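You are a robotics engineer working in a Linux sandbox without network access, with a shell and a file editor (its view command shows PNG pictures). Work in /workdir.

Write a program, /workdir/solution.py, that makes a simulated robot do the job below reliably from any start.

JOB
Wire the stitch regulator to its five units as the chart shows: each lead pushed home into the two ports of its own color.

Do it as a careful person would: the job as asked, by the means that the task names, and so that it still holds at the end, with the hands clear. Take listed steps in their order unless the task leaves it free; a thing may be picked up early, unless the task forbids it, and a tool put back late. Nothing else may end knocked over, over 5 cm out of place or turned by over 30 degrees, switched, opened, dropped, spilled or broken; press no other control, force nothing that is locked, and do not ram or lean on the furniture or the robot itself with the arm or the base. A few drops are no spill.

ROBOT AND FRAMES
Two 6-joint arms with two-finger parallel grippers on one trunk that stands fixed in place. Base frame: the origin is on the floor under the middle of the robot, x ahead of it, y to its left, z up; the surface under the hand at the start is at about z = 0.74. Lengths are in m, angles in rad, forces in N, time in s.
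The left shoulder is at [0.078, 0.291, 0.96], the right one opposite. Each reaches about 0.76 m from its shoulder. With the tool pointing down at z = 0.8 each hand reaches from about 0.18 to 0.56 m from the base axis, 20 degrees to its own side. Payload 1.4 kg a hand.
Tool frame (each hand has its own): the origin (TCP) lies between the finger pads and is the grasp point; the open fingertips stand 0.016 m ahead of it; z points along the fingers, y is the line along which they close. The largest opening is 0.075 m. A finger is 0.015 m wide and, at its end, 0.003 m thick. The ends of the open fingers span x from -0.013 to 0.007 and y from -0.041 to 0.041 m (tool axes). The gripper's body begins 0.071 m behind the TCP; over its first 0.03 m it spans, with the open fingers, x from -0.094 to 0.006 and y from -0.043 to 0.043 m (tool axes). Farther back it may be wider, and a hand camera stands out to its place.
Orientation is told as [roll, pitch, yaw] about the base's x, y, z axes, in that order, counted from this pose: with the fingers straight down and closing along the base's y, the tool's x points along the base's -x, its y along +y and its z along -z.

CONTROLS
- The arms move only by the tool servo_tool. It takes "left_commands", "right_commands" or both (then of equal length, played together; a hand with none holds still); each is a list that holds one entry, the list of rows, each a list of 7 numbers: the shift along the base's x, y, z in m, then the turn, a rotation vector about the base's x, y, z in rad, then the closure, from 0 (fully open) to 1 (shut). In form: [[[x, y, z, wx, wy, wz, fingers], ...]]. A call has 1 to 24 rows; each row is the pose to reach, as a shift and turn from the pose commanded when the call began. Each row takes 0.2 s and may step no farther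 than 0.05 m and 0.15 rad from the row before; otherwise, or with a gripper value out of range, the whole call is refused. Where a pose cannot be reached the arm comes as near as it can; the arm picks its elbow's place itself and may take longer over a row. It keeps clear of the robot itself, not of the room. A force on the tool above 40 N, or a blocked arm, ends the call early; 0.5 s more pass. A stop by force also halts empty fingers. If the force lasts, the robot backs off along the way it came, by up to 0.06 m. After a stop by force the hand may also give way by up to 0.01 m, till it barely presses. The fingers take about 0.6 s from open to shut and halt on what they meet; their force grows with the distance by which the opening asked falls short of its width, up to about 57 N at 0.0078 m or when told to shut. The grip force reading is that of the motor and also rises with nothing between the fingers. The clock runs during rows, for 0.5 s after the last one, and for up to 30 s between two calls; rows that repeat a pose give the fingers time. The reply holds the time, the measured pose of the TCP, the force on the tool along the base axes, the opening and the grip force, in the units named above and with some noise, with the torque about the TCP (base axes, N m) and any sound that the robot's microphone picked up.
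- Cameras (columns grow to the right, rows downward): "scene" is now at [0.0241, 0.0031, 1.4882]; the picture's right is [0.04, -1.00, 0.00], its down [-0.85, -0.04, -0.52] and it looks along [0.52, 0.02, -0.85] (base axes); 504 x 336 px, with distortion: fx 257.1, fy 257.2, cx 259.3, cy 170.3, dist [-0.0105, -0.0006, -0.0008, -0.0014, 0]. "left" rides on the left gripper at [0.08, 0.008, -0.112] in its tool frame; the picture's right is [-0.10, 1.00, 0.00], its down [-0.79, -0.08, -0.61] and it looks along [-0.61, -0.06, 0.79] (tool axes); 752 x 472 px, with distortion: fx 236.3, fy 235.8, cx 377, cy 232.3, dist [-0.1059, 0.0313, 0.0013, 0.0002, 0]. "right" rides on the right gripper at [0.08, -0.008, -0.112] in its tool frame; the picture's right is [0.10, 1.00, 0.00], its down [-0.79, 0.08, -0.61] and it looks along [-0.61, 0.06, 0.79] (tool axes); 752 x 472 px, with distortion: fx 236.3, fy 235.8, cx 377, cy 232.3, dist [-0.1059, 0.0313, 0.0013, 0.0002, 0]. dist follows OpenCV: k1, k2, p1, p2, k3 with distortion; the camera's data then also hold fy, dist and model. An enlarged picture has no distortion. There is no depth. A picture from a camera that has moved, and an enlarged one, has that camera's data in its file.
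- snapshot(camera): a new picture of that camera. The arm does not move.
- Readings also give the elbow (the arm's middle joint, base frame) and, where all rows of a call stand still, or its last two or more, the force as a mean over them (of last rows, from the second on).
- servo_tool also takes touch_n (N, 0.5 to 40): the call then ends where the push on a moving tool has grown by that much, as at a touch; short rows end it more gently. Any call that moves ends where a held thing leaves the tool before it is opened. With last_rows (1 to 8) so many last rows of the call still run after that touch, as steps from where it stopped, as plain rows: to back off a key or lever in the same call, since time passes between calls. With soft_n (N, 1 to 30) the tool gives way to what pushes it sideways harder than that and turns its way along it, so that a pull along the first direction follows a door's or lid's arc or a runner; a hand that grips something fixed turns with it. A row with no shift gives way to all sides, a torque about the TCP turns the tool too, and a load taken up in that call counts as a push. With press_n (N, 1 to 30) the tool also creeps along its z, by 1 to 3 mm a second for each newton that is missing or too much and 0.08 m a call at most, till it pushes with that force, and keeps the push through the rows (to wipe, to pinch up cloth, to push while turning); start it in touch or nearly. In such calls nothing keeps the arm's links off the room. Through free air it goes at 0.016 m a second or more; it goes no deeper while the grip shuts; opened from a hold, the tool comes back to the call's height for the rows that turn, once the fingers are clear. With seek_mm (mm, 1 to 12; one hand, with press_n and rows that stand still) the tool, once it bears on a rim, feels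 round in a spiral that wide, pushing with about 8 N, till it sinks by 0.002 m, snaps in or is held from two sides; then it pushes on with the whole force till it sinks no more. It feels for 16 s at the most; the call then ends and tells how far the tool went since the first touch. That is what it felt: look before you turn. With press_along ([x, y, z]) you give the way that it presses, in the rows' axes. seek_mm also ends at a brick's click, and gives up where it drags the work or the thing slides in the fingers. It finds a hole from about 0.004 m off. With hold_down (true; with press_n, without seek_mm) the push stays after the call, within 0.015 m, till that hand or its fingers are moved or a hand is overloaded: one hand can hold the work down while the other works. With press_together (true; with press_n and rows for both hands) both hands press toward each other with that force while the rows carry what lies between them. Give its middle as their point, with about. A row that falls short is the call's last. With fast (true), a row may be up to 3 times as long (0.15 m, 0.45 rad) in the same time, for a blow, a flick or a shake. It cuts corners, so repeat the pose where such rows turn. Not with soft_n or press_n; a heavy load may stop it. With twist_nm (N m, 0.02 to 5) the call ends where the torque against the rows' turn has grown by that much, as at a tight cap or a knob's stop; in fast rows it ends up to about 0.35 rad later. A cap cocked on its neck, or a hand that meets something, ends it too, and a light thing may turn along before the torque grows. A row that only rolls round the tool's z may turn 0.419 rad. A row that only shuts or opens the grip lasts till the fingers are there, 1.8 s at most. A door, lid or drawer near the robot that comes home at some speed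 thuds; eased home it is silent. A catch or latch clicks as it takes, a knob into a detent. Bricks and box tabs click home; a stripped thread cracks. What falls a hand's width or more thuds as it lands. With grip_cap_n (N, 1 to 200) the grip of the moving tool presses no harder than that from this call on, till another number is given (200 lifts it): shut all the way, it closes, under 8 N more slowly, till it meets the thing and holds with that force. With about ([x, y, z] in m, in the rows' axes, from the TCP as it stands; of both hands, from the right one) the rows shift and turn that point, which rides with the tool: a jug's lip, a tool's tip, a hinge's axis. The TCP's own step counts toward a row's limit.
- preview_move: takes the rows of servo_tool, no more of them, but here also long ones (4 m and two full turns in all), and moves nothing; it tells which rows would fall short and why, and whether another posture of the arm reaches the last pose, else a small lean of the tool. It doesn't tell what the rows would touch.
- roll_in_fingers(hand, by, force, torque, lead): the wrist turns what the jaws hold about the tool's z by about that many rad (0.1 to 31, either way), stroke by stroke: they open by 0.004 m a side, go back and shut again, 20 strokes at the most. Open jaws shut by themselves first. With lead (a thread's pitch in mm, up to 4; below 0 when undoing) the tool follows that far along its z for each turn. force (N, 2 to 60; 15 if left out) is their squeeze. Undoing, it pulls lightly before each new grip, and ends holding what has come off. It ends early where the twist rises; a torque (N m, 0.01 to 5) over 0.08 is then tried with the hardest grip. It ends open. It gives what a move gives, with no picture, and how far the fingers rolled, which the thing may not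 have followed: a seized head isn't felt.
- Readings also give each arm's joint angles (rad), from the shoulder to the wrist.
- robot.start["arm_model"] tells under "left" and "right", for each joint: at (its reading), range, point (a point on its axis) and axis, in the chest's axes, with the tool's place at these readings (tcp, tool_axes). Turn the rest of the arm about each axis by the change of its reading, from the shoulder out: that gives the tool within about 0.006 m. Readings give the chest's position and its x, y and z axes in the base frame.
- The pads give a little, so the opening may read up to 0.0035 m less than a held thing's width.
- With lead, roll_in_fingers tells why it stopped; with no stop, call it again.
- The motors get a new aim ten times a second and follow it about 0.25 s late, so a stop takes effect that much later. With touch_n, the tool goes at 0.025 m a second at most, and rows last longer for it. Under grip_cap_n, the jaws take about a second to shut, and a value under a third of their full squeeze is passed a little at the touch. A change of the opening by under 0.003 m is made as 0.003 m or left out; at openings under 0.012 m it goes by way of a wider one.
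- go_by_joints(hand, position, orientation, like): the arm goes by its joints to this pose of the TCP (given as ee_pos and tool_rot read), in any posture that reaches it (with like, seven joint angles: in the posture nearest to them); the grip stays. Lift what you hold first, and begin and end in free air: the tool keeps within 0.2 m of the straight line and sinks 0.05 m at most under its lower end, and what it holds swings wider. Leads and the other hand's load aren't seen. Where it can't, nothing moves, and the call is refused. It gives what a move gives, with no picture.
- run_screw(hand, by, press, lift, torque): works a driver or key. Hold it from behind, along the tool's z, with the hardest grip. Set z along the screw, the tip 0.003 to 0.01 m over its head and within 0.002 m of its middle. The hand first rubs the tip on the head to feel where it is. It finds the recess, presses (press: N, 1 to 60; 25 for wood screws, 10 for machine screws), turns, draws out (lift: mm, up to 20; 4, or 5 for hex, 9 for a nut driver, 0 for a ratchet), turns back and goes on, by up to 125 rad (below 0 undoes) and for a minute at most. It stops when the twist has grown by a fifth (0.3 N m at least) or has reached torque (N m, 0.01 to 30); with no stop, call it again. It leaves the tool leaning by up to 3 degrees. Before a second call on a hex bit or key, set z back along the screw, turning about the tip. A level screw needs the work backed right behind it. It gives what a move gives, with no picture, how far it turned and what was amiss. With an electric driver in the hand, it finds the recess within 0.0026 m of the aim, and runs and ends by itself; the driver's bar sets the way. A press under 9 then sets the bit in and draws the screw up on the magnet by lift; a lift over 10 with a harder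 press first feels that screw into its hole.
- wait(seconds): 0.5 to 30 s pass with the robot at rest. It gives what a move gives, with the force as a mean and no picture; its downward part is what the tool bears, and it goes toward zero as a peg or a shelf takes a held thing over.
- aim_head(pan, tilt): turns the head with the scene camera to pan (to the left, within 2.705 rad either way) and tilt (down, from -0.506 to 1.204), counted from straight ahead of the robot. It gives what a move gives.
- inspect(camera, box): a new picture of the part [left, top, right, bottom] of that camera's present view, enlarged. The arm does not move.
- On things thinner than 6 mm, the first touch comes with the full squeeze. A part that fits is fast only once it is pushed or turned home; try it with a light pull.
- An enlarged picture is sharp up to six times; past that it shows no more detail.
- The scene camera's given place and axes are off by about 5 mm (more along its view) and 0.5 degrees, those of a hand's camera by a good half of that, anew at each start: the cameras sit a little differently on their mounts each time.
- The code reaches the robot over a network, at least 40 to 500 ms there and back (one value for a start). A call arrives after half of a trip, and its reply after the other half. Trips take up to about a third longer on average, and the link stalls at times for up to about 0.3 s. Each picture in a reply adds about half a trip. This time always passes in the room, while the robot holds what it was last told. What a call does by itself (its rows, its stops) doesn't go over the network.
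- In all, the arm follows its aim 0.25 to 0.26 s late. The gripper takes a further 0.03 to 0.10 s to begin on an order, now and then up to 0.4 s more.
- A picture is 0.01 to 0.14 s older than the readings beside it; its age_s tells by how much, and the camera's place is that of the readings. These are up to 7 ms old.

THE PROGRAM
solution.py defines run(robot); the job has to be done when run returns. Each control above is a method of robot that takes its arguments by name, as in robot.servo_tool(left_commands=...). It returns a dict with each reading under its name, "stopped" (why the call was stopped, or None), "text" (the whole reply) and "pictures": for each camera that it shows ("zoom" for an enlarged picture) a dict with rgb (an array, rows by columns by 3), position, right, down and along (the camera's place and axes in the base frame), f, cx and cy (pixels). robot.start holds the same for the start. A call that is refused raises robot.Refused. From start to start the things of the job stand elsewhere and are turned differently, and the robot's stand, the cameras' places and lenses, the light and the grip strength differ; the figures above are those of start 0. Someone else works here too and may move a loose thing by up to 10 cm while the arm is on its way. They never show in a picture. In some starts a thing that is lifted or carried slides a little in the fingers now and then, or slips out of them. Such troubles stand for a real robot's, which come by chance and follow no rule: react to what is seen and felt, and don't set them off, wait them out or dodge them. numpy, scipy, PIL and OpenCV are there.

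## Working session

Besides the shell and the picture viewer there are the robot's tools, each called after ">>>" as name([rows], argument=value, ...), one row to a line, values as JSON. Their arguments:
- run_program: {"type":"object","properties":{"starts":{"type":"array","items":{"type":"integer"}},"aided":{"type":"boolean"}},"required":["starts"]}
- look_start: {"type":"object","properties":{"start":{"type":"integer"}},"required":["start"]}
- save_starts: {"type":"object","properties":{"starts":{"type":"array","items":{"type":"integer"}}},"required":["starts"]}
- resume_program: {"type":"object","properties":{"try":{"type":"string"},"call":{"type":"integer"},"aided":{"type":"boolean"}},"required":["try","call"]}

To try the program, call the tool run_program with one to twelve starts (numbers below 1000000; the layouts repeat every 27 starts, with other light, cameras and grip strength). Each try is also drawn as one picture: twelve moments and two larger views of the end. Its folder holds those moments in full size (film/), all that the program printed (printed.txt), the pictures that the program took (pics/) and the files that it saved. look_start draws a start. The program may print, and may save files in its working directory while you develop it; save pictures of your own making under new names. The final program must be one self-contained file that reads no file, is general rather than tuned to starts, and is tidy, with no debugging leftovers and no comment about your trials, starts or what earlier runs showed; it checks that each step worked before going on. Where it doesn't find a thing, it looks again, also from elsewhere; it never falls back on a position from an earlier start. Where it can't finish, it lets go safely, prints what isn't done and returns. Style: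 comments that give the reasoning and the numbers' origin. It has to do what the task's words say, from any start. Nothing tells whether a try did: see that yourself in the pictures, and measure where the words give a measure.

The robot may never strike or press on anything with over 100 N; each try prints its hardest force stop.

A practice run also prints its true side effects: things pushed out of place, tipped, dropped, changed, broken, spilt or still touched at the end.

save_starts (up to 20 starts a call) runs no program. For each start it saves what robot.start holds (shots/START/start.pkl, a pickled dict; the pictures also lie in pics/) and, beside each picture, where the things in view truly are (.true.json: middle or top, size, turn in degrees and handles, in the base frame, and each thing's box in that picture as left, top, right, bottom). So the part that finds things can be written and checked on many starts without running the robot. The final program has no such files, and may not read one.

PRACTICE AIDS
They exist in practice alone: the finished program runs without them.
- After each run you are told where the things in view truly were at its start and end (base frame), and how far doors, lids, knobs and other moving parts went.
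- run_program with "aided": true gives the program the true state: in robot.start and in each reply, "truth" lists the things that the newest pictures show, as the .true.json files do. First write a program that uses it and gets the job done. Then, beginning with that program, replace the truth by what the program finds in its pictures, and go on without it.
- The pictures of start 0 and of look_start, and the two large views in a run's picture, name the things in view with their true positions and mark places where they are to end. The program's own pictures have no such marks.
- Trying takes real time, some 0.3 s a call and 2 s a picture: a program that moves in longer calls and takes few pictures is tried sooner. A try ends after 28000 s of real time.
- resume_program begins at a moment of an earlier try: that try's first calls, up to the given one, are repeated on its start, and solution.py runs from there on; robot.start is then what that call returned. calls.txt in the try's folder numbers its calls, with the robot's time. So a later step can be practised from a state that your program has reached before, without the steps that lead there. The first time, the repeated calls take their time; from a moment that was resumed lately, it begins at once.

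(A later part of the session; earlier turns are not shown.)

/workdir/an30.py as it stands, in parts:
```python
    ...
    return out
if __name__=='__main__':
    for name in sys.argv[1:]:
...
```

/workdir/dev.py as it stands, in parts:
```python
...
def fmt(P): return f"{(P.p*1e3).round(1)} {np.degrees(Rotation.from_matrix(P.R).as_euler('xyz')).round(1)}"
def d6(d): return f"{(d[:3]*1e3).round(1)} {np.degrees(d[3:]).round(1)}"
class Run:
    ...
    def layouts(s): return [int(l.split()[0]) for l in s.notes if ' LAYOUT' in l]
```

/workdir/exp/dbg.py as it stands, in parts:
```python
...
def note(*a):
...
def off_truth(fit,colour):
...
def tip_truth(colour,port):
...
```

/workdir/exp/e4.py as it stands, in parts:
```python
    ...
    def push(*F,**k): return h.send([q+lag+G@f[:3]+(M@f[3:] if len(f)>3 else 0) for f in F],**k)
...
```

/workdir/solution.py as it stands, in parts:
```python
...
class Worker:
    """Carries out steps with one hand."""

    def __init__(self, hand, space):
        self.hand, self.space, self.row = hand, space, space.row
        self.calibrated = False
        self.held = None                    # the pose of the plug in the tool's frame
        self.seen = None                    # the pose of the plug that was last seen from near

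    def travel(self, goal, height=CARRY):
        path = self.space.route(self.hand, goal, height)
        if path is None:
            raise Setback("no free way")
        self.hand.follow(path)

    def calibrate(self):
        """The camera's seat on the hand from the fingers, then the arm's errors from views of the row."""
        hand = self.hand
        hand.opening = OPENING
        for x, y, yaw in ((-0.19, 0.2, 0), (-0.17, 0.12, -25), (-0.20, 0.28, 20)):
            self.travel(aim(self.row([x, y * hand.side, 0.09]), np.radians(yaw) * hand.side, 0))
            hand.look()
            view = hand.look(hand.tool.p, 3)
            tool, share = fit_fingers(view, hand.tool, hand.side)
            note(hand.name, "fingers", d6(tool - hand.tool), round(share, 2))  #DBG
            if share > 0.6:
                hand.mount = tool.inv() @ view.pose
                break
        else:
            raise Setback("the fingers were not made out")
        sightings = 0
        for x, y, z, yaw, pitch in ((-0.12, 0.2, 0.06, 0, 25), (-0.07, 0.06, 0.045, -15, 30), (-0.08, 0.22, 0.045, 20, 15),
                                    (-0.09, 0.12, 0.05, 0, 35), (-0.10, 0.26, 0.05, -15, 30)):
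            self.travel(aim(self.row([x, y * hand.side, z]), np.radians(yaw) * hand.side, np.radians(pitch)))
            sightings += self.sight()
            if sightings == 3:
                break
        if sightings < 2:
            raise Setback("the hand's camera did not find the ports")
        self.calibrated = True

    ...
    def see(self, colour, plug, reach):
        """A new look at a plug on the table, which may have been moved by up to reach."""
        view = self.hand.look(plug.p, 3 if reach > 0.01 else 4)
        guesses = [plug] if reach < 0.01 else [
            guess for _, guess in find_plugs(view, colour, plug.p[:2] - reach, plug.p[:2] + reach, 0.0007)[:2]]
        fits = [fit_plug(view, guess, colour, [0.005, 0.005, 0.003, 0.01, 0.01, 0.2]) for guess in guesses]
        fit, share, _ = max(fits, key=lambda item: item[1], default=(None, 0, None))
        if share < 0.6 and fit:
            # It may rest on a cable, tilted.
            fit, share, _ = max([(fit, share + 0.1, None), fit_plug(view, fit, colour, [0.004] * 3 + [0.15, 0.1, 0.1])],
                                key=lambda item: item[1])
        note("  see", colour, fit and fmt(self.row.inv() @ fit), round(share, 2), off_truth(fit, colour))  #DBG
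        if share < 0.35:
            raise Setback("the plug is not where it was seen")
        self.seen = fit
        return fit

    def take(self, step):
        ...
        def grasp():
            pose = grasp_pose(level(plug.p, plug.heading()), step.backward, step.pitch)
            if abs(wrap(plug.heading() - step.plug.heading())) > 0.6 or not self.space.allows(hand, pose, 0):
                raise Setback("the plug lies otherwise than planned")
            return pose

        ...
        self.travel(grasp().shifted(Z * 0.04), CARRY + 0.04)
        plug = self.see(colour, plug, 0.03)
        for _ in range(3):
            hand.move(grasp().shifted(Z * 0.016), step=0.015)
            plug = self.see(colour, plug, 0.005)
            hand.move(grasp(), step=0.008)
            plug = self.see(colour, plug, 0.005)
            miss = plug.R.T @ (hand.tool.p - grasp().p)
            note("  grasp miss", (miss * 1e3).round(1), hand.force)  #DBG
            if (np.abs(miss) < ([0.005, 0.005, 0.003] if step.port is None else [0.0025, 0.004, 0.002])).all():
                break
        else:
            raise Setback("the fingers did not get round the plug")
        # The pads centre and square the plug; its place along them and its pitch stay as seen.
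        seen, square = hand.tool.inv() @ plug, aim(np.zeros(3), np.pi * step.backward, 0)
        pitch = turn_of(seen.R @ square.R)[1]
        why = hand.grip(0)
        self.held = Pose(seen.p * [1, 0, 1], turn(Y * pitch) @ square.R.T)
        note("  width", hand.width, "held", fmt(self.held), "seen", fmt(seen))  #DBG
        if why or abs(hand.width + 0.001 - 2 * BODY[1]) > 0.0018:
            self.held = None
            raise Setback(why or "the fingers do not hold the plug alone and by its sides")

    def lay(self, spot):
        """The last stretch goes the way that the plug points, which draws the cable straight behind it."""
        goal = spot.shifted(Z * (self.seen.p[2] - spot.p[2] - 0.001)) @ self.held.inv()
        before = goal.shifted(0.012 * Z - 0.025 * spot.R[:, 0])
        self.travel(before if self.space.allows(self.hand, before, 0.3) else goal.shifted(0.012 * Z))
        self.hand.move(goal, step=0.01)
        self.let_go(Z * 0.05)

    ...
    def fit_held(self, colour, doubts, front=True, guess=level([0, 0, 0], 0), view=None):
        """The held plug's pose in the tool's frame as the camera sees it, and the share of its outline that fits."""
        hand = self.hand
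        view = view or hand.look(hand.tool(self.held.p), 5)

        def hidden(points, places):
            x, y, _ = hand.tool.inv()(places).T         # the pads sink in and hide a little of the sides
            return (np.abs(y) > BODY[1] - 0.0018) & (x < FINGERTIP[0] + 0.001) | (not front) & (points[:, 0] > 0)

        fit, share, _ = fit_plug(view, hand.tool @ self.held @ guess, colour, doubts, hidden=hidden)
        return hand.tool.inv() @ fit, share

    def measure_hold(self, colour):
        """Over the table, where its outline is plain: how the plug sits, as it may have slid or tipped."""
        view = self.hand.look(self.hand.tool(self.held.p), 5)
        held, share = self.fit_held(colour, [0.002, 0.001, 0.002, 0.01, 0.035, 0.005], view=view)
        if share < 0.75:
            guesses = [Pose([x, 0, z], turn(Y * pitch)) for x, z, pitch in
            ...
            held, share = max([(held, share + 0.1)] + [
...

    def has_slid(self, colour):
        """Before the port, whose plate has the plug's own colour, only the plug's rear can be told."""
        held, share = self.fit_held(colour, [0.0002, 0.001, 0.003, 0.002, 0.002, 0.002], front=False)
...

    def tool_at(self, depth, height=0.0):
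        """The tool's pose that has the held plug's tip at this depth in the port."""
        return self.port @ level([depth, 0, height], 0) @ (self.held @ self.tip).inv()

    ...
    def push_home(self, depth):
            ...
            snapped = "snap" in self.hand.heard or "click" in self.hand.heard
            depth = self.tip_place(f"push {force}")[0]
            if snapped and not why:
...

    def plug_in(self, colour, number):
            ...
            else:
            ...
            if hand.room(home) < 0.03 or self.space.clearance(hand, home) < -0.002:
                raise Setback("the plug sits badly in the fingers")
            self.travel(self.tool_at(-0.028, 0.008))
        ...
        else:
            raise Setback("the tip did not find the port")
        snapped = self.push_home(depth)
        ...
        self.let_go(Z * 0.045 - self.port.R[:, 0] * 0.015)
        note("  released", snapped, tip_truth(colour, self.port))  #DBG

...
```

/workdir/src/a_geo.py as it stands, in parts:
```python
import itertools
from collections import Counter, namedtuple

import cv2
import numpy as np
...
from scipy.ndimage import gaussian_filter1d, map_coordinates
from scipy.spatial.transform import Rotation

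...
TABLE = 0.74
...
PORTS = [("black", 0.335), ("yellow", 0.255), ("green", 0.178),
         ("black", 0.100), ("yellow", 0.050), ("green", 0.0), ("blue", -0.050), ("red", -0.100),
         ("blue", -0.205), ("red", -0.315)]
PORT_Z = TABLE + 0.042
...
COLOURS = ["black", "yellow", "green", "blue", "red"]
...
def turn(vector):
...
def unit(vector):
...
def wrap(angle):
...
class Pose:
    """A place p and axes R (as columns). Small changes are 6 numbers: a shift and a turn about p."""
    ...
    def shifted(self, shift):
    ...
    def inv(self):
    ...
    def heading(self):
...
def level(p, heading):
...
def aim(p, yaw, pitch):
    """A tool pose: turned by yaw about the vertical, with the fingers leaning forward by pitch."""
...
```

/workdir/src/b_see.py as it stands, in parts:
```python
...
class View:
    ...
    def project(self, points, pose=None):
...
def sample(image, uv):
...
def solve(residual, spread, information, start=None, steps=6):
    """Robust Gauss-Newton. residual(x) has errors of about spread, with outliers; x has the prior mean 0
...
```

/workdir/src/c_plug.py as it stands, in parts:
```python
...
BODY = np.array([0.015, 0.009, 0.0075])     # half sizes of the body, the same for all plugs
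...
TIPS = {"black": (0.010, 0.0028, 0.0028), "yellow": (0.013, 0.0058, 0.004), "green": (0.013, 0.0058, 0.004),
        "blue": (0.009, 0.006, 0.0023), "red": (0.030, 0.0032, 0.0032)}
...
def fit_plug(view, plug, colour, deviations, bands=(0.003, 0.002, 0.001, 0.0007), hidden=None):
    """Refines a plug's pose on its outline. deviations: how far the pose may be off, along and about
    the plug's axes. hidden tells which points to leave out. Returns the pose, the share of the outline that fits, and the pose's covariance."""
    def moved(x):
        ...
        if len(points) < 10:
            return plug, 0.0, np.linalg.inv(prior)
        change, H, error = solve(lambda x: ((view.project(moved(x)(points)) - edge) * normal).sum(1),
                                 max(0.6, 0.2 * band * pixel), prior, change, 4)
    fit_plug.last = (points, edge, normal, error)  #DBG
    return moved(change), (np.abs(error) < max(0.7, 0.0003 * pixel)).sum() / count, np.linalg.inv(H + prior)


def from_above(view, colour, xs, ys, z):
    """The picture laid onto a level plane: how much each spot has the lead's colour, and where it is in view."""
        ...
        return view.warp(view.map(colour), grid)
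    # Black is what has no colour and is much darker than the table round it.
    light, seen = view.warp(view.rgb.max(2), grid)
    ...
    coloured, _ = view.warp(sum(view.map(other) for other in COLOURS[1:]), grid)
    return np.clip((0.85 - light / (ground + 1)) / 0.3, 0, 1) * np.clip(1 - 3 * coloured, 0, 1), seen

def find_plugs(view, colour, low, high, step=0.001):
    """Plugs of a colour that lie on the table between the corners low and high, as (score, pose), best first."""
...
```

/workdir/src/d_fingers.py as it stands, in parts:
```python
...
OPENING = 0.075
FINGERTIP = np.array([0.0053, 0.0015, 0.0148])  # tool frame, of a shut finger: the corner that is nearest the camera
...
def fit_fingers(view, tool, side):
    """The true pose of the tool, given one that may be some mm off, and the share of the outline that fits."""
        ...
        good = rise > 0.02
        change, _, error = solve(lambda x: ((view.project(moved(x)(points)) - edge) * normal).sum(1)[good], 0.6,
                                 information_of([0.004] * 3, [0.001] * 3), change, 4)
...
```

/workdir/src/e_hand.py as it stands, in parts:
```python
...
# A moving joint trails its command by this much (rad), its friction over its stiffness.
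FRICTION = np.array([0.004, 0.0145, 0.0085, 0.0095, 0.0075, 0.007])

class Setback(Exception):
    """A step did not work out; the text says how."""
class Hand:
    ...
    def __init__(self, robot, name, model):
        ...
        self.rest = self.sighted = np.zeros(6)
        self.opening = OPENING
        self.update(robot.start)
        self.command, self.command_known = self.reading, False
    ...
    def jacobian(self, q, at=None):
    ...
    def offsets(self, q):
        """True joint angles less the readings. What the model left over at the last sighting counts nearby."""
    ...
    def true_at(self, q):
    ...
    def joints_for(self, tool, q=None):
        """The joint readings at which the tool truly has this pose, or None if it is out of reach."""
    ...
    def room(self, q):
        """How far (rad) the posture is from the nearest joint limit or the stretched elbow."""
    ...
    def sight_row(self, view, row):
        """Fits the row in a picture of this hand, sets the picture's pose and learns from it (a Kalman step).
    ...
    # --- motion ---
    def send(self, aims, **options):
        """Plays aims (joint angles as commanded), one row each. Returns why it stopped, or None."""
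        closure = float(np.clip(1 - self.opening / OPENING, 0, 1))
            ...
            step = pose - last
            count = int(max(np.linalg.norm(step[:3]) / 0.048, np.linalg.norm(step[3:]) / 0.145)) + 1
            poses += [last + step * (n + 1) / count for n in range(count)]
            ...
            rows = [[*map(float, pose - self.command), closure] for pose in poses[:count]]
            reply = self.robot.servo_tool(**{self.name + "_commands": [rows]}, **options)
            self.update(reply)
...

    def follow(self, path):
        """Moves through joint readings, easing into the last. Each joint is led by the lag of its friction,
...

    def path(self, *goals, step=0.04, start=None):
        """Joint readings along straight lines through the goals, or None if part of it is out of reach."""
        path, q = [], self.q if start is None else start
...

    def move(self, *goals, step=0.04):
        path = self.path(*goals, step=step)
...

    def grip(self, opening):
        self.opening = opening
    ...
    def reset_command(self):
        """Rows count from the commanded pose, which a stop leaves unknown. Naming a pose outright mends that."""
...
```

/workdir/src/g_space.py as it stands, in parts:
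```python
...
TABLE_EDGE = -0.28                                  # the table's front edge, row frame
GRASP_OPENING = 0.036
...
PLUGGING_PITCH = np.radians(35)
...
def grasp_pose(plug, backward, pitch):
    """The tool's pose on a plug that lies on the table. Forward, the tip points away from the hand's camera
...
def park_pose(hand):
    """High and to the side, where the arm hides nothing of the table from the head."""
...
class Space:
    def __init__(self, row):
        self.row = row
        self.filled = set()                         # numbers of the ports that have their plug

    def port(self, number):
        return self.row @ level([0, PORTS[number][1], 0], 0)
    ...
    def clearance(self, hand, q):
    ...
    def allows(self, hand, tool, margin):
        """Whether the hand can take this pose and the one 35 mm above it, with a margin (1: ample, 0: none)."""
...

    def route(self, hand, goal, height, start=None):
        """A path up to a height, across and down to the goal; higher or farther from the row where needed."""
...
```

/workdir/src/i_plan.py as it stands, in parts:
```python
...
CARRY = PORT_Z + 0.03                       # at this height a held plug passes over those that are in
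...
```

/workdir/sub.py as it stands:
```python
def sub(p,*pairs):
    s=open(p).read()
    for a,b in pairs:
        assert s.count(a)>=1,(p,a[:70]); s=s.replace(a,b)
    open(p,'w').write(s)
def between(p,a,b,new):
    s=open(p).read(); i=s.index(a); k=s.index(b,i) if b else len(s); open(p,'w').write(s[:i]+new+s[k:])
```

>>> resume_program(try="022_start0", call=308, aided=true)

```text
start 0: the program ran to its end; ended at 533 s after 13 calls; force stops 0; side effects: sr red lead b is still touched; picture: runs/028_start0/film.png
truly, at the start (base frame, m): black lead middle [0.439, 0.34, 0.743]; black plug middle [0.357, 0.412, 0.747], turned 72.0 degrees; black plug middle [0.33, 0.332, 0.747], turned 72.0 degrees; yellow lead middle [0.517, 0.195, 0.743]; yellow plug middle [0.426, 0.207, 0.747], turned 121.0 degrees; yellow plug middle [0.47, 0.135, 0.747], turned 121.0 degrees; green lead middle [0.534, 0.041, 0.754]; green plug middle [0.492, 0.065, 0.747], turned 84.0 degrees; green plug middle [0.484, -0.018, 0.747], turned 84.0 degrees; blue lead middle [0.423, -0.13, 0.743]; blue plug middle [0.334, -0.068, 0.747], turned 78.0 degrees; blue plug middle [0.316, -0.15, 0.747], turned 78.0 degrees; red lead middle [0.494, -0.267, 0.743]; red plug middle [0.389, -0.3, 0.747], turned 126.0 degrees; red plug middle [0.439, -0.368, 0.747], turned 126.0 degrees
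truly, at the end (base frame, m): black lead middle [0.439, 0.34, 0.743]; black plug middle [0.357, 0.412, 0.747], turned 72.0 degrees; black plug middle [0.33, 0.332, 0.747], turned 72.0 degrees; yellow lead middle [0.518, 0.209, 0.763]; yellow plug middle [0.531, 0.305, 0.782], turned -90.0 degrees; yellow plug middle [0.531, 0.1, 0.782], turned -90.0 degrees; green lead middle [0.472, 0.142, 0.792]; green plug middle [0.531, 0.05, 0.782], turned -90.0 degrees; green plug middle [0.531, 0.228, 0.782], turned -90.0 degrees; blue lead middle [0.423, -0.13, 0.743]; blue plug middle [0.334, -0.068, 0.747], turned 78.0 degrees; blue plug middle [0.316, -0.15, 0.747], turned 78.0 degrees; red lead middle [0.493, -0.167, 0.753]; red plug middle [0.374, -0.127, 0.747], turned 84.0 degrees; red plug middle [0.54, -0.265, 0.782], turned -90.0 degrees; wiring chart middle [0.792, 0.095, 0.873], turned -101.0 degrees
(0.529, -90.0, 88)
offsets [-0.0259  0.0162 -0.0285  0.0083 -0.0585  0.0106]
old wrench [20.1921 -0.042   0.0426  0.0287  0.0659 -0.0521]
pos [ 0.     0.     0.     0.    -0.035  0.   ] None [  1. -12.  46. -69.   3.  -1.] [  3. -11.  46. -70.   2.  -0.] [ 1.4 -0.2 -0.8] (0.529, -90.0, 90)
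15 0 0 None None [-3.7  0.7  1.5] [0.05, -0.07, 0.0] [ 0.001  0.001 -0.002  0.    -0.002 -0.001] (0.529, -90.0, 90)
19 0 0 None None [-3.9 -0.5  1.6] [-0.01, -0.14, 0.03] [ 0.002  0.002 -0.001 -0.003  0.001  0.002] (0.529, -90.0, 90)
24 0 0 None None [-2.1  0.  -0.4] [-0.04, -0.04, 0.03] [-0.002  0.006 -0.001 -0.026  0.001  0.001] (0.534, -90.0, 90)
24 0 0 None snap [ 1.7 -0.2 -2.1] [0.05, 0.0, 0.05] [-0.005  0.015 -0.    -0.06  -0.006 -0.002] (0.54, -90.0, 91)
```

```bash
cd /workdir && cp -r src src_022 && cat > ed.py <<'EOF'
from sub import *
# ---- hand
sub('src/e_hand.py',
('FRICTION = np.array([0.004, 0.0145, 0.0085, 0.0095, 0.0075, 0.007])','FRICTION = np.array([0.004, 0.0112, 0.0092, 0.0075, 0.009, 0.006])'),
('        self.opening = OPENING\n        self.update','        self.pull = np.zeros(6)             # what a cable\'s pull adds to the lag of the soft wrist joints\n        self.opening = OPENING\n        self.update'),
('''    def send(self, aims, **options):
        """Plays aims (joint angles as commanded), one row each. Returns why it stopped, or None."""''',
'''    def send(self, aims, fast=False):
        """Plays aims (joint angles as commanded), a row each, or more where the step is longer than a row
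        may be. Returns why it stopped, or None."""'''),
('count = int(max(np.linalg.norm(step[:3]) / 0.048, np.linalg.norm(step[3:]) / 0.145)) + 1',
 'count = int(max(np.linalg.norm(step[:3]) / 0.048, np.linalg.norm(step[3:]) / 0.145) / (3 if fast else 1)) + 1'),
('[rows]}, **options)','[rows]}, fast=fast)'),
)
between('src/e_hand.py','    def follow(self','    def path(self','''    def follow(self, path, touching=False):
        """Moves through joint readings, easing into the last. Each joint is led by the lag of its friction,
        on the side it moves to. What the wrist misses in free air is made up for in the next move."""
        before = path[-2] if len(path) > 1 else self.q
        path = path[:-1] + [before + t * (path[-1] - before) for t in (0.65, 0.92, 1)]
        lag, last, aims = self.pull + np.clip(self.lag - self.pull, -FRICTION, FRICTION), self.q, []
        for q in path:
            moves = np.abs(q - last) > 0.0006
            lag, last = np.where(moves, self.pull + np.sign(q - last) * FRICTION, lag), np.where(moves, q, last)
            aims.append(q + lag)
        why = self.send(aims)
        if why:
            raise Setback(why)
        if not touching:
            self.pull[3:] = np.clip(self.pull + 0.7 * (path[-1] - self.q), -0.02, 0.02)[3:]

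''')
between('src/e_hand.py','    def move(self','    def grip(self','''    def swing(self, goal, start):
        """Joint readings that go evenly from start to those of the goal, or None if that is out of reach."""
        end = self.joints_for(goal)
        return list(np.linspace(start, end, int(np.abs(end - start).max() / 0.09) + 2)[1:]) if self.room(end) > 0 else None

    def move(self, *goals, step=0.04, touching=False):
        path = self.path(*goals, step=step)
        if path is None:
            raise Setback("out of reach")
        self.follow(path, touching)

''')
# ---- space
between('src/g_space.py','    def route(self',None,'''    def ways(self, hand, goal, height, start):
        """Paths up to a height, across and down to the goal: the plainest first, then higher ones, ones that
        keep farther from the row, one that rises last and one that swings by the joints."""
        now = hand.true_at(start)
        for higher, back in ((0, 0), (0, 0.05), (0.04, 0), (0.04, 0.05), (0.09, 0), (0.09, 0.06)):
            a, b = [pose.shifted(Z * max(height + higher - pose.p[2], 0)) for pose in (now, goal)]
            limit = max(a.p[0], b.p[0]) - back
            yield hand.path(a, *[pose.shifted(X * min(limit - pose.p[0], 0)) for pose in (a, b)], b, goal, start=start)
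        a, b = [pose.shifted(Z * max(height - pose.p[2], 0)) for pose in (now, goal)]
        if b.p[2] > a.p[2] + 0.05:
            yield hand.path(a, b.shifted(Z * (a.p[2] - b.p[2])), goal, start=start)
            up = hand.path(a, start=start) or [start]
            across = hand.swing(goal, up[-1])
            yield across and up + across

    def route(self, hand, goal, height, start=None):
        """The first of those paths that is free, or None."""
        start = hand.q if start is None else start
        least = min(0.004, self.clearance(hand, start) - 0.002)
        return next((path for path in self.ways(hand, goal, height, start)
                     if path and all(self.clearance(hand, q) > least for q in path[:-1])), None)

    def way_out(self, hand):
        """A path to the parking place: a free one, else the one with the most room."""
        goal, height = park_pose(hand), PORT_Z + 0.08
        paths = (path for path in self.ways(hand, goal, height, hand.q) if path)
        return self.route(hand, goal, height) or max(paths, key=lambda path: min(self.clearance(hand, q) for q in path),
                                                     default=hand.swing(goal, hand.q))
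''')
EOF
python3 ed.py && cat > src/j_skills.py <<'EOF'


# ---------------------------------------------------------------------------
# What a hand does
# ---------------------------------------------------------------------------
STIFFNESS = np.array([80, 80, 80, 10, 10, 10.0])    # of the joints, N m per rad, from their give under known pushes
ON_ITS_SIDE = Pose(Z * (BODY[1] - BODY[2]), turn(X * np.pi / 2))


class Worker:
    """Carries out steps with one hand."""

    def __init__(self, hand, space):
        self.hand, self.space, self.row = hand, space, space.row
        self.calibrated = False
        self.held = None                    # the pose of the plug in the tool's frame
        self.seen = None                    # the pose of the plug that was last seen from near
        self.colour = self.port = None      # of the plug in work
        self.tipping = 1                    # the way in which a plug is next tipped over

    def travel(self, goal, height=CARRY):
        path = self.space.route(self.hand, goal, height)
        if path is None:
            raise Setback("no free way")
        self.hand.follow(path)

    def calibrate(self):
        """The camera's seat on the hand from the fingers, then the arm's errors from views of the row."""
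        hand = self.hand
        hand.opening = OPENING
        for x, y, yaw in ((-0.19, 0.2, 0), (-0.17, 0.12, -25), (-0.20, 0.28, 20)):
            self.travel(aim(self.row([x, y * hand.side, 0.09]), np.radians(yaw) * hand.side, 0))
            hand.look()
            view = hand.look(hand.tool.p, 3)
            tool, share = fit_fingers(view, hand.tool, hand.side)
            note(hand.name, "fingers", d6(tool - hand.tool), round(share, 2))  #DBG
            if share > 0.6:
                hand.mount = tool.inv() @ view.pose
                break
        else:
            raise Setback("the fingers were not made out")
        sightings = 0
        for x, y, z, yaw, pitch in ((-0.12, 0.2, 0.06, 0, 25), (-0.07, 0.06, 0.045, -15, 30), (-0.08, 0.22, 0.045, 20, 15),
                                    (-0.09, 0.12, 0.05, 0, 35), (-0.10, 0.26, 0.05, -15, 30)):
            self.travel(aim(self.row([x, y * hand.side, z]), np.radians(yaw) * hand.side, np.radians(pitch)))
            sightings += self.sight()
            if sightings == 3:
                break
        if sightings < 2:
            raise Setback("the hand's camera did not find the ports")
        self.calibrated = True

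    def sight(self):
        view = self.hand.look()
        before = view.pose  #DBG
        fits = self.hand.sight_row(view, self.row)
        if fits is None or not self.calibrated: note("  sight", fits, d6(view.pose - before))  #DBG
        return fits is not None

    # --- taking and laying ---
    def see(self, plug, search=False):
        """A new look at a plug on the table; with search, one that may lie 3 cm from where it is thought."""
        view = self.hand.look(plug.p, 3 if search else 4)
        fit, share = refine_plug(view, self.colour, plug, search)
        note("  see", self.colour, fmt(self.row.inv() @ fit), round(share, 2), off_truth(fit, self.colour))  #DBG
        if share < 0.35:
            raise Setback("the plug is not where it was seen")
        self.seen = fit
        return fit

    def take(self, step):
        hand, plug = self.hand, step.plug

        def grasp():
            pose = grasp_pose(level(plug.p, plug.heading()), step.backward, step.pitch)
            if abs(wrap(plug.heading() - step.plug.heading())) > 0.6 or not self.space.allows(hand, pose, 0):
                raise Setback("the plug lies otherwise than planned")
            return pose

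        hand.opening = GRASP_OPENING
        self.travel(grasp().shifted(Z * 0.04), CARRY + 0.04)
        plug = self.see(plug, search=True)
        for attempt in range(4):
            if attempt % 2 == 0:
                hand.move(grasp().shifted(Z * 0.016), step=0.015)
                plug = self.see(plug)
            hand.move(grasp(), step=0.008, touching=True)
            plug = self.see(plug)
            miss = turn(-Z * plug.heading()) @ (hand.tool.p - grasp().p)
            note("  grasp miss", (miss * 1e3).round(1), hand.force)  #DBG
            if (np.abs(miss + Z * 0.0005) < ([0.005, 0.005, 0.0035] if step.port is None else [0.0035, 0.005, 0.0025])).all():
                break
        else:
            raise Setback("the fingers did not get round the plug")
        self.close_on(plug, step.backward)

    def close_on(self, plug, backward):
        """The pads centre and square the plug; its place along them and its pitch stay as seen. The opening
        reads 1 mm less than the width of what is held."""
        hand = self.hand
        seen = hand.tool.inv() @ plug
        along, across = unit(seen.R[:, 0] * [1, 0, 1]), -Y if backward else Y
        why = hand.grip(0)
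        self.held = Pose(seen.p * [1, 0, 1], np.c_[along, across, np.cross(along, across)])
        note("  width", hand.width, "held", fmt(self.held), "seen", fmt(seen))  #DBG
        if not why and abs(hand.width + 0.001 - 2 * BODY[2]) < 0.0012:
            self.tip_over()
            raise Setback("the plug lay on its side")
        if why or abs(hand.width + 0.001 - 2 * BODY[1]) > 0.0018:
            self.held = None
            raise Setback(why or "the fingers do not hold the plug alone")

    def tip_over(self):
        """A plug on its narrow side falls flat once it is rolled by more than 37 degrees."""
        hand, plug = self.hand, self.hand.tool @ self.held
        self.tipping *= -1
        for height, sense in itertools.product((0.010, 0.017, 0.025), (self.tipping, -self.tipping)):
            goal = plug.shifted(Z * height) @ Pose(np.zeros(3), turn(X * sense * np.radians(55))) @ self.held.inv()
            path = self.space.allows(hand, goal, 0.3) and hand.path(hand.tool.shifted(Z * height), goal, step=0.015)
            if path:
                note("  tipping", height, sense)  #DBG
                hand.follow(path)
                self.let_go(Z * 0.02 - goal.R[:, 2] * 0.035)
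                return

    def lay(self, spot):
        """The last stretch goes the way that the plug points, which draws the cable straight behind it."""
        goal = spot.shifted(Z * (min(self.seen.p[2] - spot.p[2], 0.002) - 0.001)) @ self.held.inv()
        before = goal.shifted(0.012 * Z - 0.025 * spot.R[:, 0])
        self.travel(before if self.space.allows(self.hand, before, 0.3) else goal.shifted(0.012 * Z))
        self.hand.move(goal, step=0.01, touching=True)
        self.let_go(Z * 0.05)

    def let_go(self, away):
        hand = self.hand
        hand.opening, hand.pull = GRASP_OPENING, np.zeros(6)
        hand.send([hand.q] * 3)
        self.held = None
        hand.move(hand.tool.shifted(away), step=0.02)

    # --- plugging in ---
    def fit_held(self, doubts, front=True, guess=level([0, 0, 0], 0), view=None):
        """The held plug's pose in the tool's frame as the camera sees it, and the share of its outline that fits."""
        hand = self.hand
        view = view or hand.look(hand.tool(self.held.p), 5)

        def hidden(points, places):
            x, y, _ = hand.tool.inv()(places).T         # the pads sink in and hide a little of the sides
            return (np.abs(y) > BODY[1] - 0.0018) & (x < FINGERTIP[0] + 0.001) | (not front) & (points[:, 0] > 0)

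        fit, share = fit_plug(view, hand.tool @ self.held @ guess, self.colour, doubts, hidden=hidden)
        return hand.tool.inv() @ fit, share

    def measure_hold(self):
        """Over the table, where its outline is plain: how the plug sits, as it may have slid or tipped."""
        view = self.hand.look(self.hand.tool(self.held.p), 5)
        held, share = self.fit_held([0.002, 0.001, 0.002, 0.01, 0.035, 0.005], view=view)
        if share < 0.75:
            guesses = [Pose([x, 0, z], turn(Y * pitch)) for x, z, pitch in
                       ((0, 0, 0), (0, -0.005, 0), (0, 0.005, 0), (0.008, 0, 0), (0, -0.002, 0.25), (0, 0.002, -0.25))]
            held, share = max([(held, share + 0.1)] + [
                self.fit_held([0.006, 0.001, 0.004, 0.01, 0.2, 0.005], guess=guess, view=view)
                for guess in guesses], key=lambda item: item[1])
        note("  hold", d6(self.held.inv() @ held - level([0, 0, 0], 0)), round(share, 2), self.hand.width)  #DBG
        if share > 0.4:
            self.held = held

    def has_slid(self):
        """Before the port, whose plate has the plug's own colour, only the plug's rear can be told."""
        held, share = self.fit_held([0.0002, 0.001, 0.003, 0.002, 0.002, 0.002], front=False)
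        note("  slid?", d6(self.held.inv() @ held - level([0, 0, 0], 0)), round(share, 2), self.hand.width)  #DBG
        return np.linalg.norm(held.p - self.held.p) > 0.001 if share > 0.5 else self.colour != "black"

    def tip(self):
        """The pose of the held plug's tip in the tool's frame."""
        return self.held @ level([BODY[0] + TIPS[self.colour][0], 0, 0], 0)

    def tool_at(self, depth, aside=(0, 0), pitch=0.0):
        """The tool's pose that has the held plug's tip at this depth in the port."""
        return self.port @ Pose([depth, *aside], turn(Y * pitch)) @ self.tip().inv()

    def tip_place(self):
        return (self.port.inv() @ self.hand.tool @ self.tip()).p

    def press(self, depth, loads):
        """Rows that lean on the plug with these forces (N, along the port's axes). Each joint is sent beyond
        its place by just what gives that force at the tip, so the soft arm does not cock the plug."""
        hand, port = self.hand, self.port
        q = hand.joints_for(self.tool_at(depth), hand.q)
        J = hand.jacobian(q + hand.offsets(q), port([depth, 0, 0]) - hand.errors[10:])
        give = J[:3].T @ port.R / STIFFNESS[:, None]
        lead = hand.pull + 0.6 * FRICTION * np.tanh(np.linalg.solve(J, np.r_[port.R[:, 0], 0, 0, 0]) / 0.5)
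        if hand.send([q + lead + give @ load for load in loads], fast=True):
            hand.reset_command()

    def enter(self):
        """From just before the port, brings the tip into its mouth, which takes it from 2 mm off. The arm
        lands within a millimetre or so. A tip that meets the rim is drawn back and tried again, in the end
        a little to each side. Returns whether it is in."""
        hand = self.hand
        hand.move(self.tool_at(-0.013), step=0.008)
        self.sight()
        note_tip("at 13", self)  #DBG
        for aside in 0.0018 * np.array([(0, 0), (0, 0), (0, 0.5), (0, -1), (1, 0.5), (-1, 0.5)]):
            hand.move(self.tool_at(-0.004, aside), step=0.005)
            note_tip("at 4", self)  #DBG
            hand.move(self.tool_at(0.003, aside), step=0.002, touching=True)
            note_tip("in", self)  #DBG
            way = aside - self.tip_place()[1:]
            way *= 2 / max(np.linalg.norm(way), 0.001)
            self.press(0.001, [[force, *(way * part)] for force, part in
                               ((1.5, 0.5), (2.5, 1), (2.5, 1), (4, 1), (7, 0.5), (10, 0), (10, 0), (6, 0), (3, 0))])
            self.sight()
            note_tip("feel 0", self)  #DBG
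            place = self.tip_place()
            # On the rim the depth is seen as up to 2 mm.
            if place[0] > (0.0024 if np.linalg.norm(place[1:]) < 0.001 else 0.0036):
                return True
            hand.move(self.tool_at(-0.011), step=0.007)
        return False

    def push_home(self):
        """A plug goes in against up to 24 N, and not at all while it is cocked by 2 degrees: so it is set
        straight before each push. Over 20 N the command lies so far ahead that a push of more than
        0.6 s would count as a blocked arm. Returns whether the plug snapped in."""
        hand, length = self.hand, TIPS[self.colour][0]
        for force, pitch in ((19, 0), (24, 0), (24, 0), (27, 0), (27, -1), (27, 1), (27, 0)):
            depth = min(self.tip_place()[0], length)
            crooked = (self.tool_at(depth, pitch=np.radians(pitch)) - hand.tool)[3:]
            if np.linalg.norm(crooked) > np.radians(0.7):
                hand.move(self.tool_at(depth, pitch=np.radians(pitch)), step=0.002, touching=True)
                note_tip("straight", self)  #DBG
            self.press(min(depth + 0.004, length), [[f, 0, 0] for f in (5, 10, 15, 18, force, force, 18, force, force, 18, 12, 7, 3)])
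            if "snap" in hand.heard or "click" in hand.heard:
                note_tip(f"push {force}", self)  #DBG
                return True
            self.sight()
            note_tip(f"push {force}", self)  #DBG
        return False

    def release(self, number):
        hand = self.hand
        self.space.filled.add(number)
        hand.send([hand.q + 0.3 * hand.lag, hand.q])
        self.let_go(Z * 0.045 - self.port.R[:, 0] * 0.015)
        note("  released", tip_truth(self.colour, self.port))  #DBG

    def plug_in(self, number):
        hand = self.hand
        lifted = hand.tool.shifted(Z * 0.035)
        for attempt in range(3):
            if attempt:
                hand.move(self.tool_at(-0.028, (0, 0.004)), step=0.01)
                self.travel(lifted)
            else:
                hand.move(lifted, step=0.015)
            self.measure_hold()
            home = hand.joints_for(self.tool_at(TIPS[self.colour][0]))
            if hand.room(home) < 0.03 or self.space.clearance(hand, home) < -0.002:
                raise Setback("the plug sits badly in the fingers")
            self.travel(self.tool_at(-0.028, (0, 0.008)))
            self.sight()
            if (attempt == 2 or not self.has_slid()) and self.enter():
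                break
        else:
            raise Setback("the tip did not find the port")
        if self.push_home():
            self.space.snapped.add(number)
        self.release(number)

    def push_again(self, number, plug):
        """For a plug that stands in its port but is not home. The port tells where it is."""
        hand, goal = self.hand, grasp_pose(plug, False, PLUGGING_PITCH)
        hand.opening = GRASP_OPENING
        self.travel(goal.shifted(Z * 0.045 - self.port.R[:, 0] * 0.015), CARRY + 0.04)
        for height in (0.02, 0.007, 0):
            self.sight()
            hand.move(goal.shifted(Z * height), step=0.01)
        self.close_on(plug, False)
        if self.push_home():
            self.space.snapped.add(number)
        self.release(number)

    def do(self, step):
        self.colour, self.seen = step.colour, None
        self.port = None if step.port is None else self.space.port(step.port)
        if not self.calibrated:
            self.calibrate()
        if step.port in self.space.filled:
            self.push_again(step.port, step.plug)
            return
        self.take(step)
        if step.port is None:
            self.lay(step.spot)
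        else:
            self.plug_in(step.port)

    def put_down(self):
        """Sets what is held onto the table, clear of the ports."""
        hand = self.hand
        plug = hand.tool @ self.held
        place = self.row.inv()(plug.p)
        if place[0] > -0.11 and abs(wrap(plug.heading() - self.row.heading())) < 0.5:
            hand.move(hand.tool.shifted(self.row.R[:, 0] * (-0.11 - place[0])), step=0.015, touching=True)
        for short in (0, 0.005, 0.01, 0.02):
            goal = hand.tool.shifted(Z * (TABLE + BODY[2] + short - plug.p[2]))
            if self.space.allows(hand, goal, -0.5):
                hand.move(goal, step=0.015, touching=True)
                return

    def withdraw(self):
        """From wherever a step ended: lays down what is held, lets go and parks. A stop on the way is
        no reason to stay."""
        hand = self.hand
        with suppress(Setback):
            if self.held and hand.width > 0.008:
                self.put_down()
        with suppress(Setback):
            if hand.opening < GRASP_OPENING:
                self.let_go(Z * 0.05)
        for _ in range(3):
            with suppress(Setback):
                hand.follow(self.space.way_out(hand))
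                break
        if not hand.command_known:
            hand.reset_command()
EOF
cat > ed.py <<'EOF'
from sub import *
sub('src/a_geo.py',('from collections import Counter, namedtuple\n','from collections import Counter, namedtuple\nfrom contextlib import suppress\n'))
sub('src/g_space.py',("# numbers of the ports that have their plug\n","# numbers of the ports that have their plug\n        self.snapped = set()                        # and of those where it was heard to snap in\n"))
sub('src/j_skills.py',("ON_ITS_SIDE = Pose(Z * (BODY[1] - BODY[2]), turn(X * np.pi / 2))\n",""))
sub('src/c_plug.py',
('''the plug's axes. hidden tells which points to leave out. Returns the pose, the share of the outline that fits, and the pose's covariance."""''',
 '''the plug's axes. hidden tells which points to leave out. Returns the pose and the share of the outline
    that fits."""'''),
('return plug, 0.0, np.linalg.inv(prior)','return plug, 0.0'),
('change, H, error = solve(lambda x: ((view.project(moved(x)(points))','change, _, error = solve(lambda x: ((view.project(moved(x)(points))'),
('.sum() / count, np.linalg.inv(H + prior)','.sum() / count'))
open('src/c_plug.py','a').write('''

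def refine_plug(view, colour, plug, search):
    """A plug's pose in a near view, and how well it fits. It may lie on its side, or tilted on a cable.
    Its outline does not tell back from front, so that stays as given."""
    def score(guess, deviations):
        fit, share = fit_plug(view, guess, colour, deviations)
        # A narrower plug looks like one that is farther off, but none lies below the table.
        return fit, share - max(TABLE + BODY[2] - 0.004 - fit.p[2], 0) / 0.012

    guesses = [plug]
    for _, found in find_plugs(view, colour, plug.p[:2] - 0.03, plug.p[:2] + 0.03, 0.0007)[:2] if search else []:
        guesses.append(level(found.p, found.heading() + np.pi * (np.cos(found.heading() - plug.heading()) < 0)))
        guesses.append(level(found.p, plug.heading()))
    fit, share = max((score(guess, [0.005, 0.005, 0.003, 0.01, 0.01, 0.2]) for guess in guesses), key=lambda item: item[1])
    if share < 0.8:
        flat = [level(guess.p, guess.heading()) for guess in [fit] + guesses[1:2]]
        guesses = [fit] + [pose @ Pose(Z * 0.002, turn(np.array(tilt))) for pose in flat
                           for tilt in ((np.pi / 2, 0, 0), (0, 0.25, 0), (0, -0.25, 0))]
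        fit, share = max([(fit, share + 0.1)] + [score(guess, [0.004] * 3 + [0.15, 0.1, 0.1]) for guess in guesses],
                         key=lambda item: item[1])
    return fit, share
''')
EOF
python3 ed.py
cat > src/h_layout.py <<'EOF'


class Layout:
    """What the head sees: the loose plugs, best first, where each lead covers the table and where it lies
    under another one, and how far the plugs in the ports are from home."""
    STEP = 0.001

    def __init__(self, head, space, zoom=3.4, least=1.1):
        row = space.row
        xs = row.p[0] + np.arange(TABLE_EDGE - 0.02, -0.004, self.STEP)
        ys = row.p[1] + np.arange(-0.54, 0.54, self.STEP)
        self.corner = np.array([xs[0], ys[0]])
        self.cover = {colour: np.zeros((len(ys), len(xs)), "f4") for colour in COLOURS}
        self.seated = {}
        found = {colour: [] for colour in COLOURS}
        for along in (0.33, 0.0, -0.33):
            view = head.look(row([-0.13, along * 0.96, -0.04]), zoom)
            low, high = row([TABLE_EDGE, along - 0.18, 0])[:2], row([-0.01, along + 0.18, 0])[:2]
            for number in space.filled:
                if abs(PORTS[number][1] - along) < 0.165:
                    self.seated[number] = self.standing_out(view, space, number)
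            for colour in COLOURS:
                cover, seen = from_above(view, colour, xs, ys, TABLE + 0.004)
                self.cover[colour] = np.maximum(self.cover[colour], cover * seen)
                for score, plug in find_plugs(view, colour, low, high, 0.00125)[:4]:
                    plug, share = fit_plug(view, plug, colour, [0.003, 0.003, 0.0005, 0.005, 0.005, 0.12], (0.003, 0.002))
                    plugged = [view.project(space.home(n).p) for n in space.filled if PORTS[n][0] == colour]
                    if (row.inv()(plug.p)[0] < -0.018 and score + share > least
                            and all(np.linalg.norm(view.project(plug.p) - spot) > 0.024 * view.f[0] for spot in plugged)):
                        found[colour].append((score + share, plug))
        self.plugs = {}
        for colour, plugs in found.items():
            plugs.sort(key=lambda item: -item[0])
            self.plugs[colour] = [(score, plug) for n, (score, plug) in enumerate(plugs)
                                  if all(np.linalg.norm(plug.p - other.p) > 0.016 for _, other in plugs[:n])]
        self.crossings = [(over, under, spot) for over, under in itertools.permutations(COLOURS, 2)
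                          for spot in self.gaps(over, under)]

    @staticmethod
    def standing_out(view, space, number):
        """How far a port's plug is from home, by the outline of its rear, and the share of that which fits."""
        colour = PORTS[number][0]
        fits = [fit_plug(view, space.home(number) @ level([-short, 0, 0], 0), colour, [0.003, 0.001, 0.0002, 0.002, 0.002, 0.002],
                         hidden=lambda points, _: points[:, 0] > 0.005) for short in np.arange(0, TIPS[colour][0], 0.005)]
        plug, share = max([(fits[0][0], fits[0][1] + 0.1)] + fits[1:], key=lambda item: item[1])
        return -space.home(number).inv()(plug.p)[0], share

    def gaps(self, over, under):
        """Where one lead lies on another: spots of its colour that have the other's on both sides."""
        top, lower = self.cover[over] > 0.6, self.cover[under] > 0.6
        between = np.zeros_like(top)
        for angle, reach in itertools.product(np.arange(0, np.pi, np.pi / 12), (5, 8)):
            shift = np.round(reach * np.array([np.sin(angle), np.cos(angle)])).astype(int)
            between |= np.roll(lower, shift, (0, 1)) & np.roll(lower, -shift, (0, 1))
        _, _, stats, middles = cv2.connectedComponentsWithStats((top & between & ~lower).astype("u1"))
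        return self.corner + self.STEP * middles[1:][stats[1:, cv2.CC_STAT_AREA] >= 4]

    def pinned(self, colour, plug):
        """From 0 to about 1: how surely lifting this plug would drag another lead along."""
        return max((np.exp(-np.linalg.norm(spot - plug.p[:2]) / 0.08) for _, under, spot in self.crossings if under == colour), default=0)

    def clutter(self, colour, plug, length, width):
        """The share of a patch round a plug that other leads cover."""
        patch = np.array([[a, b, 0] for a in np.arange(-length, length, 0.003) for b in np.arange(-width, width, 0.003)])
        spots = (plug(patch)[:, :2] - self.corner) / self.STEP
        return sum(sample(cover, spots).mean() for other, cover in self.cover.items() if other != colour)
EOF
cat > an31.py <<'EOF'
exec(open('dev.py').read())
import sys,time
class FH:
    def __init__(s,r,n): s.v=[r.view(k) for k in (n-2,n-1,n)]
    def look(s,*a): return s.v.pop(0)
def offline(r,n,filled=None):
    sp=Space(r.row)
    if filled is None:
        l=[l for l in r.notes if l.startswith(f'{n} SEATED')]
        filled=[int(w.split(':')[0]) for w in l[0].split()[2:]] if l else []
    sp.filled=set(filled); return Layout(FH(r,n),sp)
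def draw(r,n,L,step=0.001):
    im=r.top(n,step)
    def px(p): return (int((r.row.p[1]+0.52-p[1])/step),int((r.row.p[0]+0.06-p[0])/step))
    for o,u,p in L.crossings: cv2.circle(im,px(p),9,(255,0,255),1); cv2.putText(im,o[:3]+'>'+u[:3],px(p+[0,-0.01]),cv2.FONT_HERSHEY_SIMPLEX,0.4,(255,0,255),1)
    for c in COLOURS:
        for s,p in L.plugs[c]: cv2.line(im,px(p.p),px(p([0.035,0,0])),(255,255,0),1)
    return im
if __name__=='__main__':
    ims=[]
    for a in sys.argv[1:]:
        name,k=a.split(':'); r=Run(name); n=r.layouts()[int(k)]; t=time.time(); L=offline(r,n); print(a,n,round(time.time()-t,1),{k:(round(v[0]*1e3,1),round(v[1],1)) for k,v in L.seated.items()})
        ims.append(draw(r,n,L)[30:330])
    cv2.imwrite('o.png',np.vstack(ims))
EOF
python3 an31.py 022_start5:0 022_start2:0 022_start1:0 022_start5:9 022_start0:16 | sed 's/np.float64//g'
```

```text
022_start5:0 11 1.6 {}
022_start2:0 11 1.4 {}
022_start1:0 11 1.7 {}
022_start5:9 189 1.7 {1: ((-1.4), (0.8)), 4: ((0.6), (0.9))}
022_start0:16 386 2.6 {1: ((-0.1), (0.7)), 2: ((-1.4), (1.0)), 4: ((0.7), (0.6)), 5: ((-0.5), (0.9)), 7: ((-0.5), (1.0)), 9: ((10.5), (1.0))}
```

View /workdir/o.png

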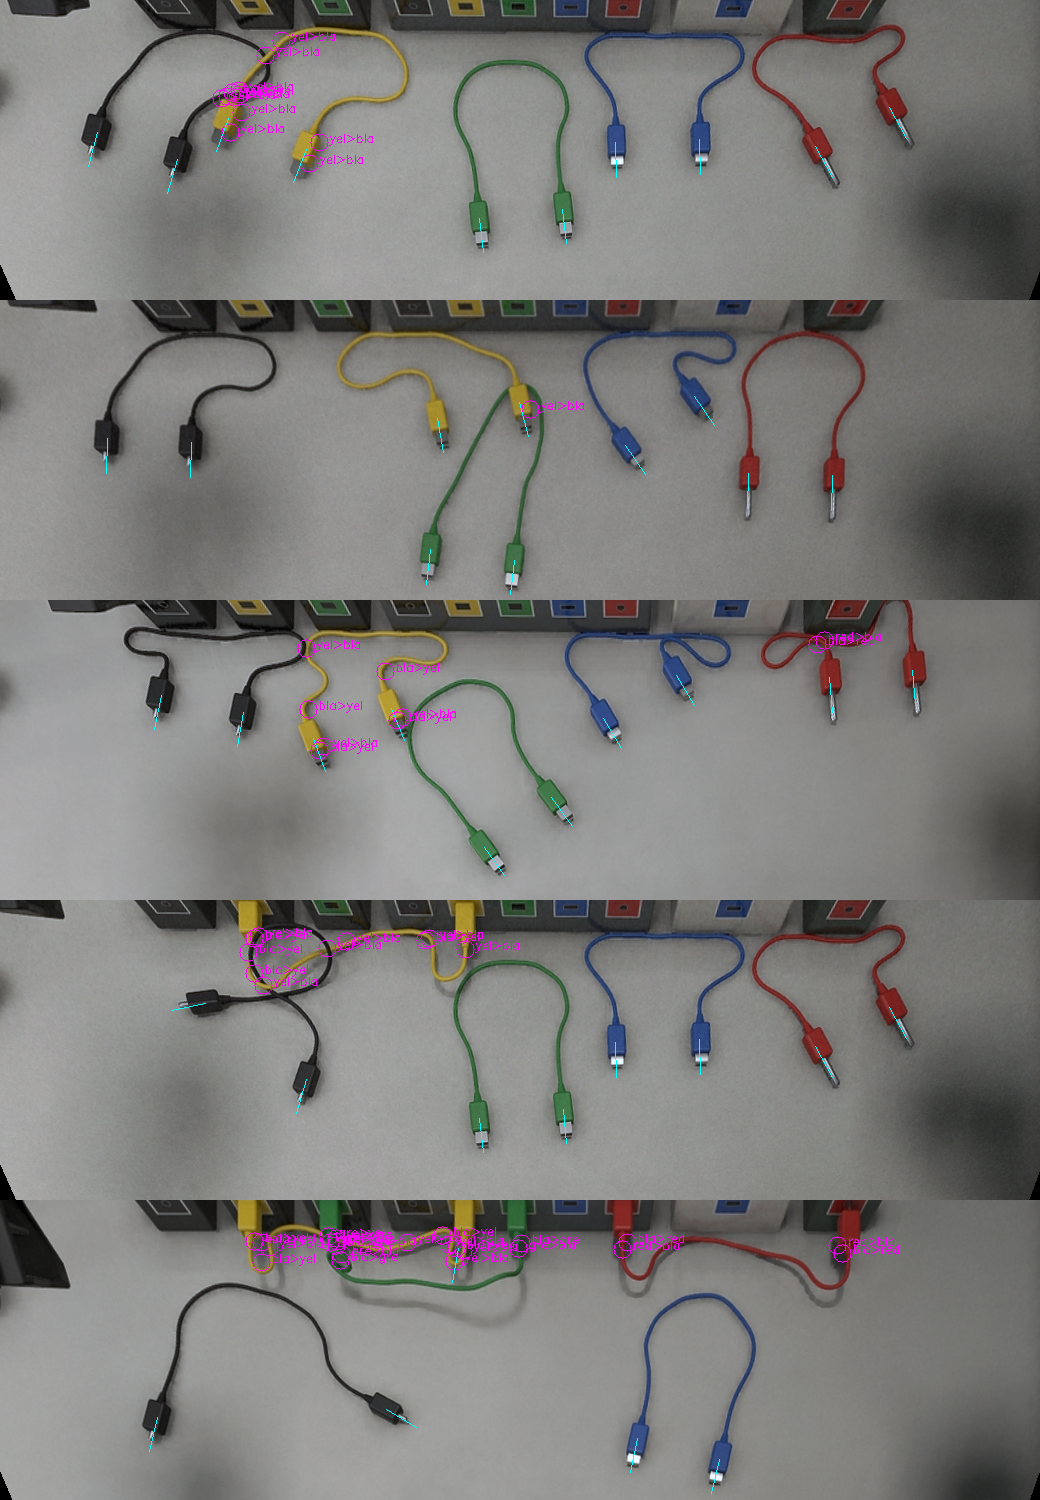

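```bash
cd /workdir && cat > ed.py <<'EOF'
from sub import *
sub('src/a_geo.py',('from scipy.spatial.transform','from scipy.spatial.distance import cdist\nfrom scipy.spatial.transform'))
sub('src/c_plug.py',('def from_above(view, colour, xs, ys, z):','def from_above(view, colour, xs, ys, z, dark=0.7):'),
('    # Black is what has no colour and is much darker than the table round it.','    # Black is what has no colour and less than the share dark of the light of the table round it.'),
('np.clip((0.85 - light / (ground + 1)) / 0.3, 0, 1)','np.clip(0.5 + (dark - light / (ground + 1)) / 0.3, 0, 1)'))
sub('src/h_layout.py',('TABLE + 0.004)','TABLE + 0.004, dark=0.52)'),
('''[(over, under, spot) for over, under in itertools.permutations(COLOURS, 2)
                          for spot in self.gaps(over, under)]''','''[crossing for colour in COLOURS for crossing in self.gaps(colour)]'''))
between('src/h_layout.py','    def gaps(self','    def pinned(','''    def gaps(self, colour):
        """Where another lead lies on this one, which then shows in pieces: (upper lead, this lead, spot)."""
        count, labels, stats, _ = cv2.connectedComponentsWithStats((self.cover[colour] > 0.5).astype("u1"))
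        pieces = [np.argwhere(labels == n)[:, ::-1] for n in range(1, count) if np.hypot(*stats[n, 2:4]) * self.STEP > 0.024]
        for a, b in itertools.combinations(pieces, 2):
            apart = cdist(a, b)
            i, k = np.unravel_index(apart.argmin(), apart.shape)
            line = np.linspace(a[i], b[k], 9)[2:-2]
            cover, upper = max((sample(self.cover[other], line).mean(), other) for other in COLOURS if other != colour)
            if apart[i, k] * self.STEP < 0.026 and cover > 0.4:
                yield upper, colour, self.corner + self.STEP * line.mean(0)

''')
EOF
python3 ed.py; python3 an31.py 022_start5:0 022_start2:0 022_start1:0 022_start5:4 022_start5:9 020_start4:0 | sed 's/np.float64//g'
```

```text
022_start5:0 11 1.7 {}
022_start2:0 11 1.5 {}
022_start1:0 11 1.7 {}
022_start5:4 95 1.8 {4: ((0.6), (0.9))}
022_start5:9 189 1.7 {1: ((-1.4), (0.8)), 4: ((0.6), (0.9))}
020_start4:0 11 1.5 {}
```

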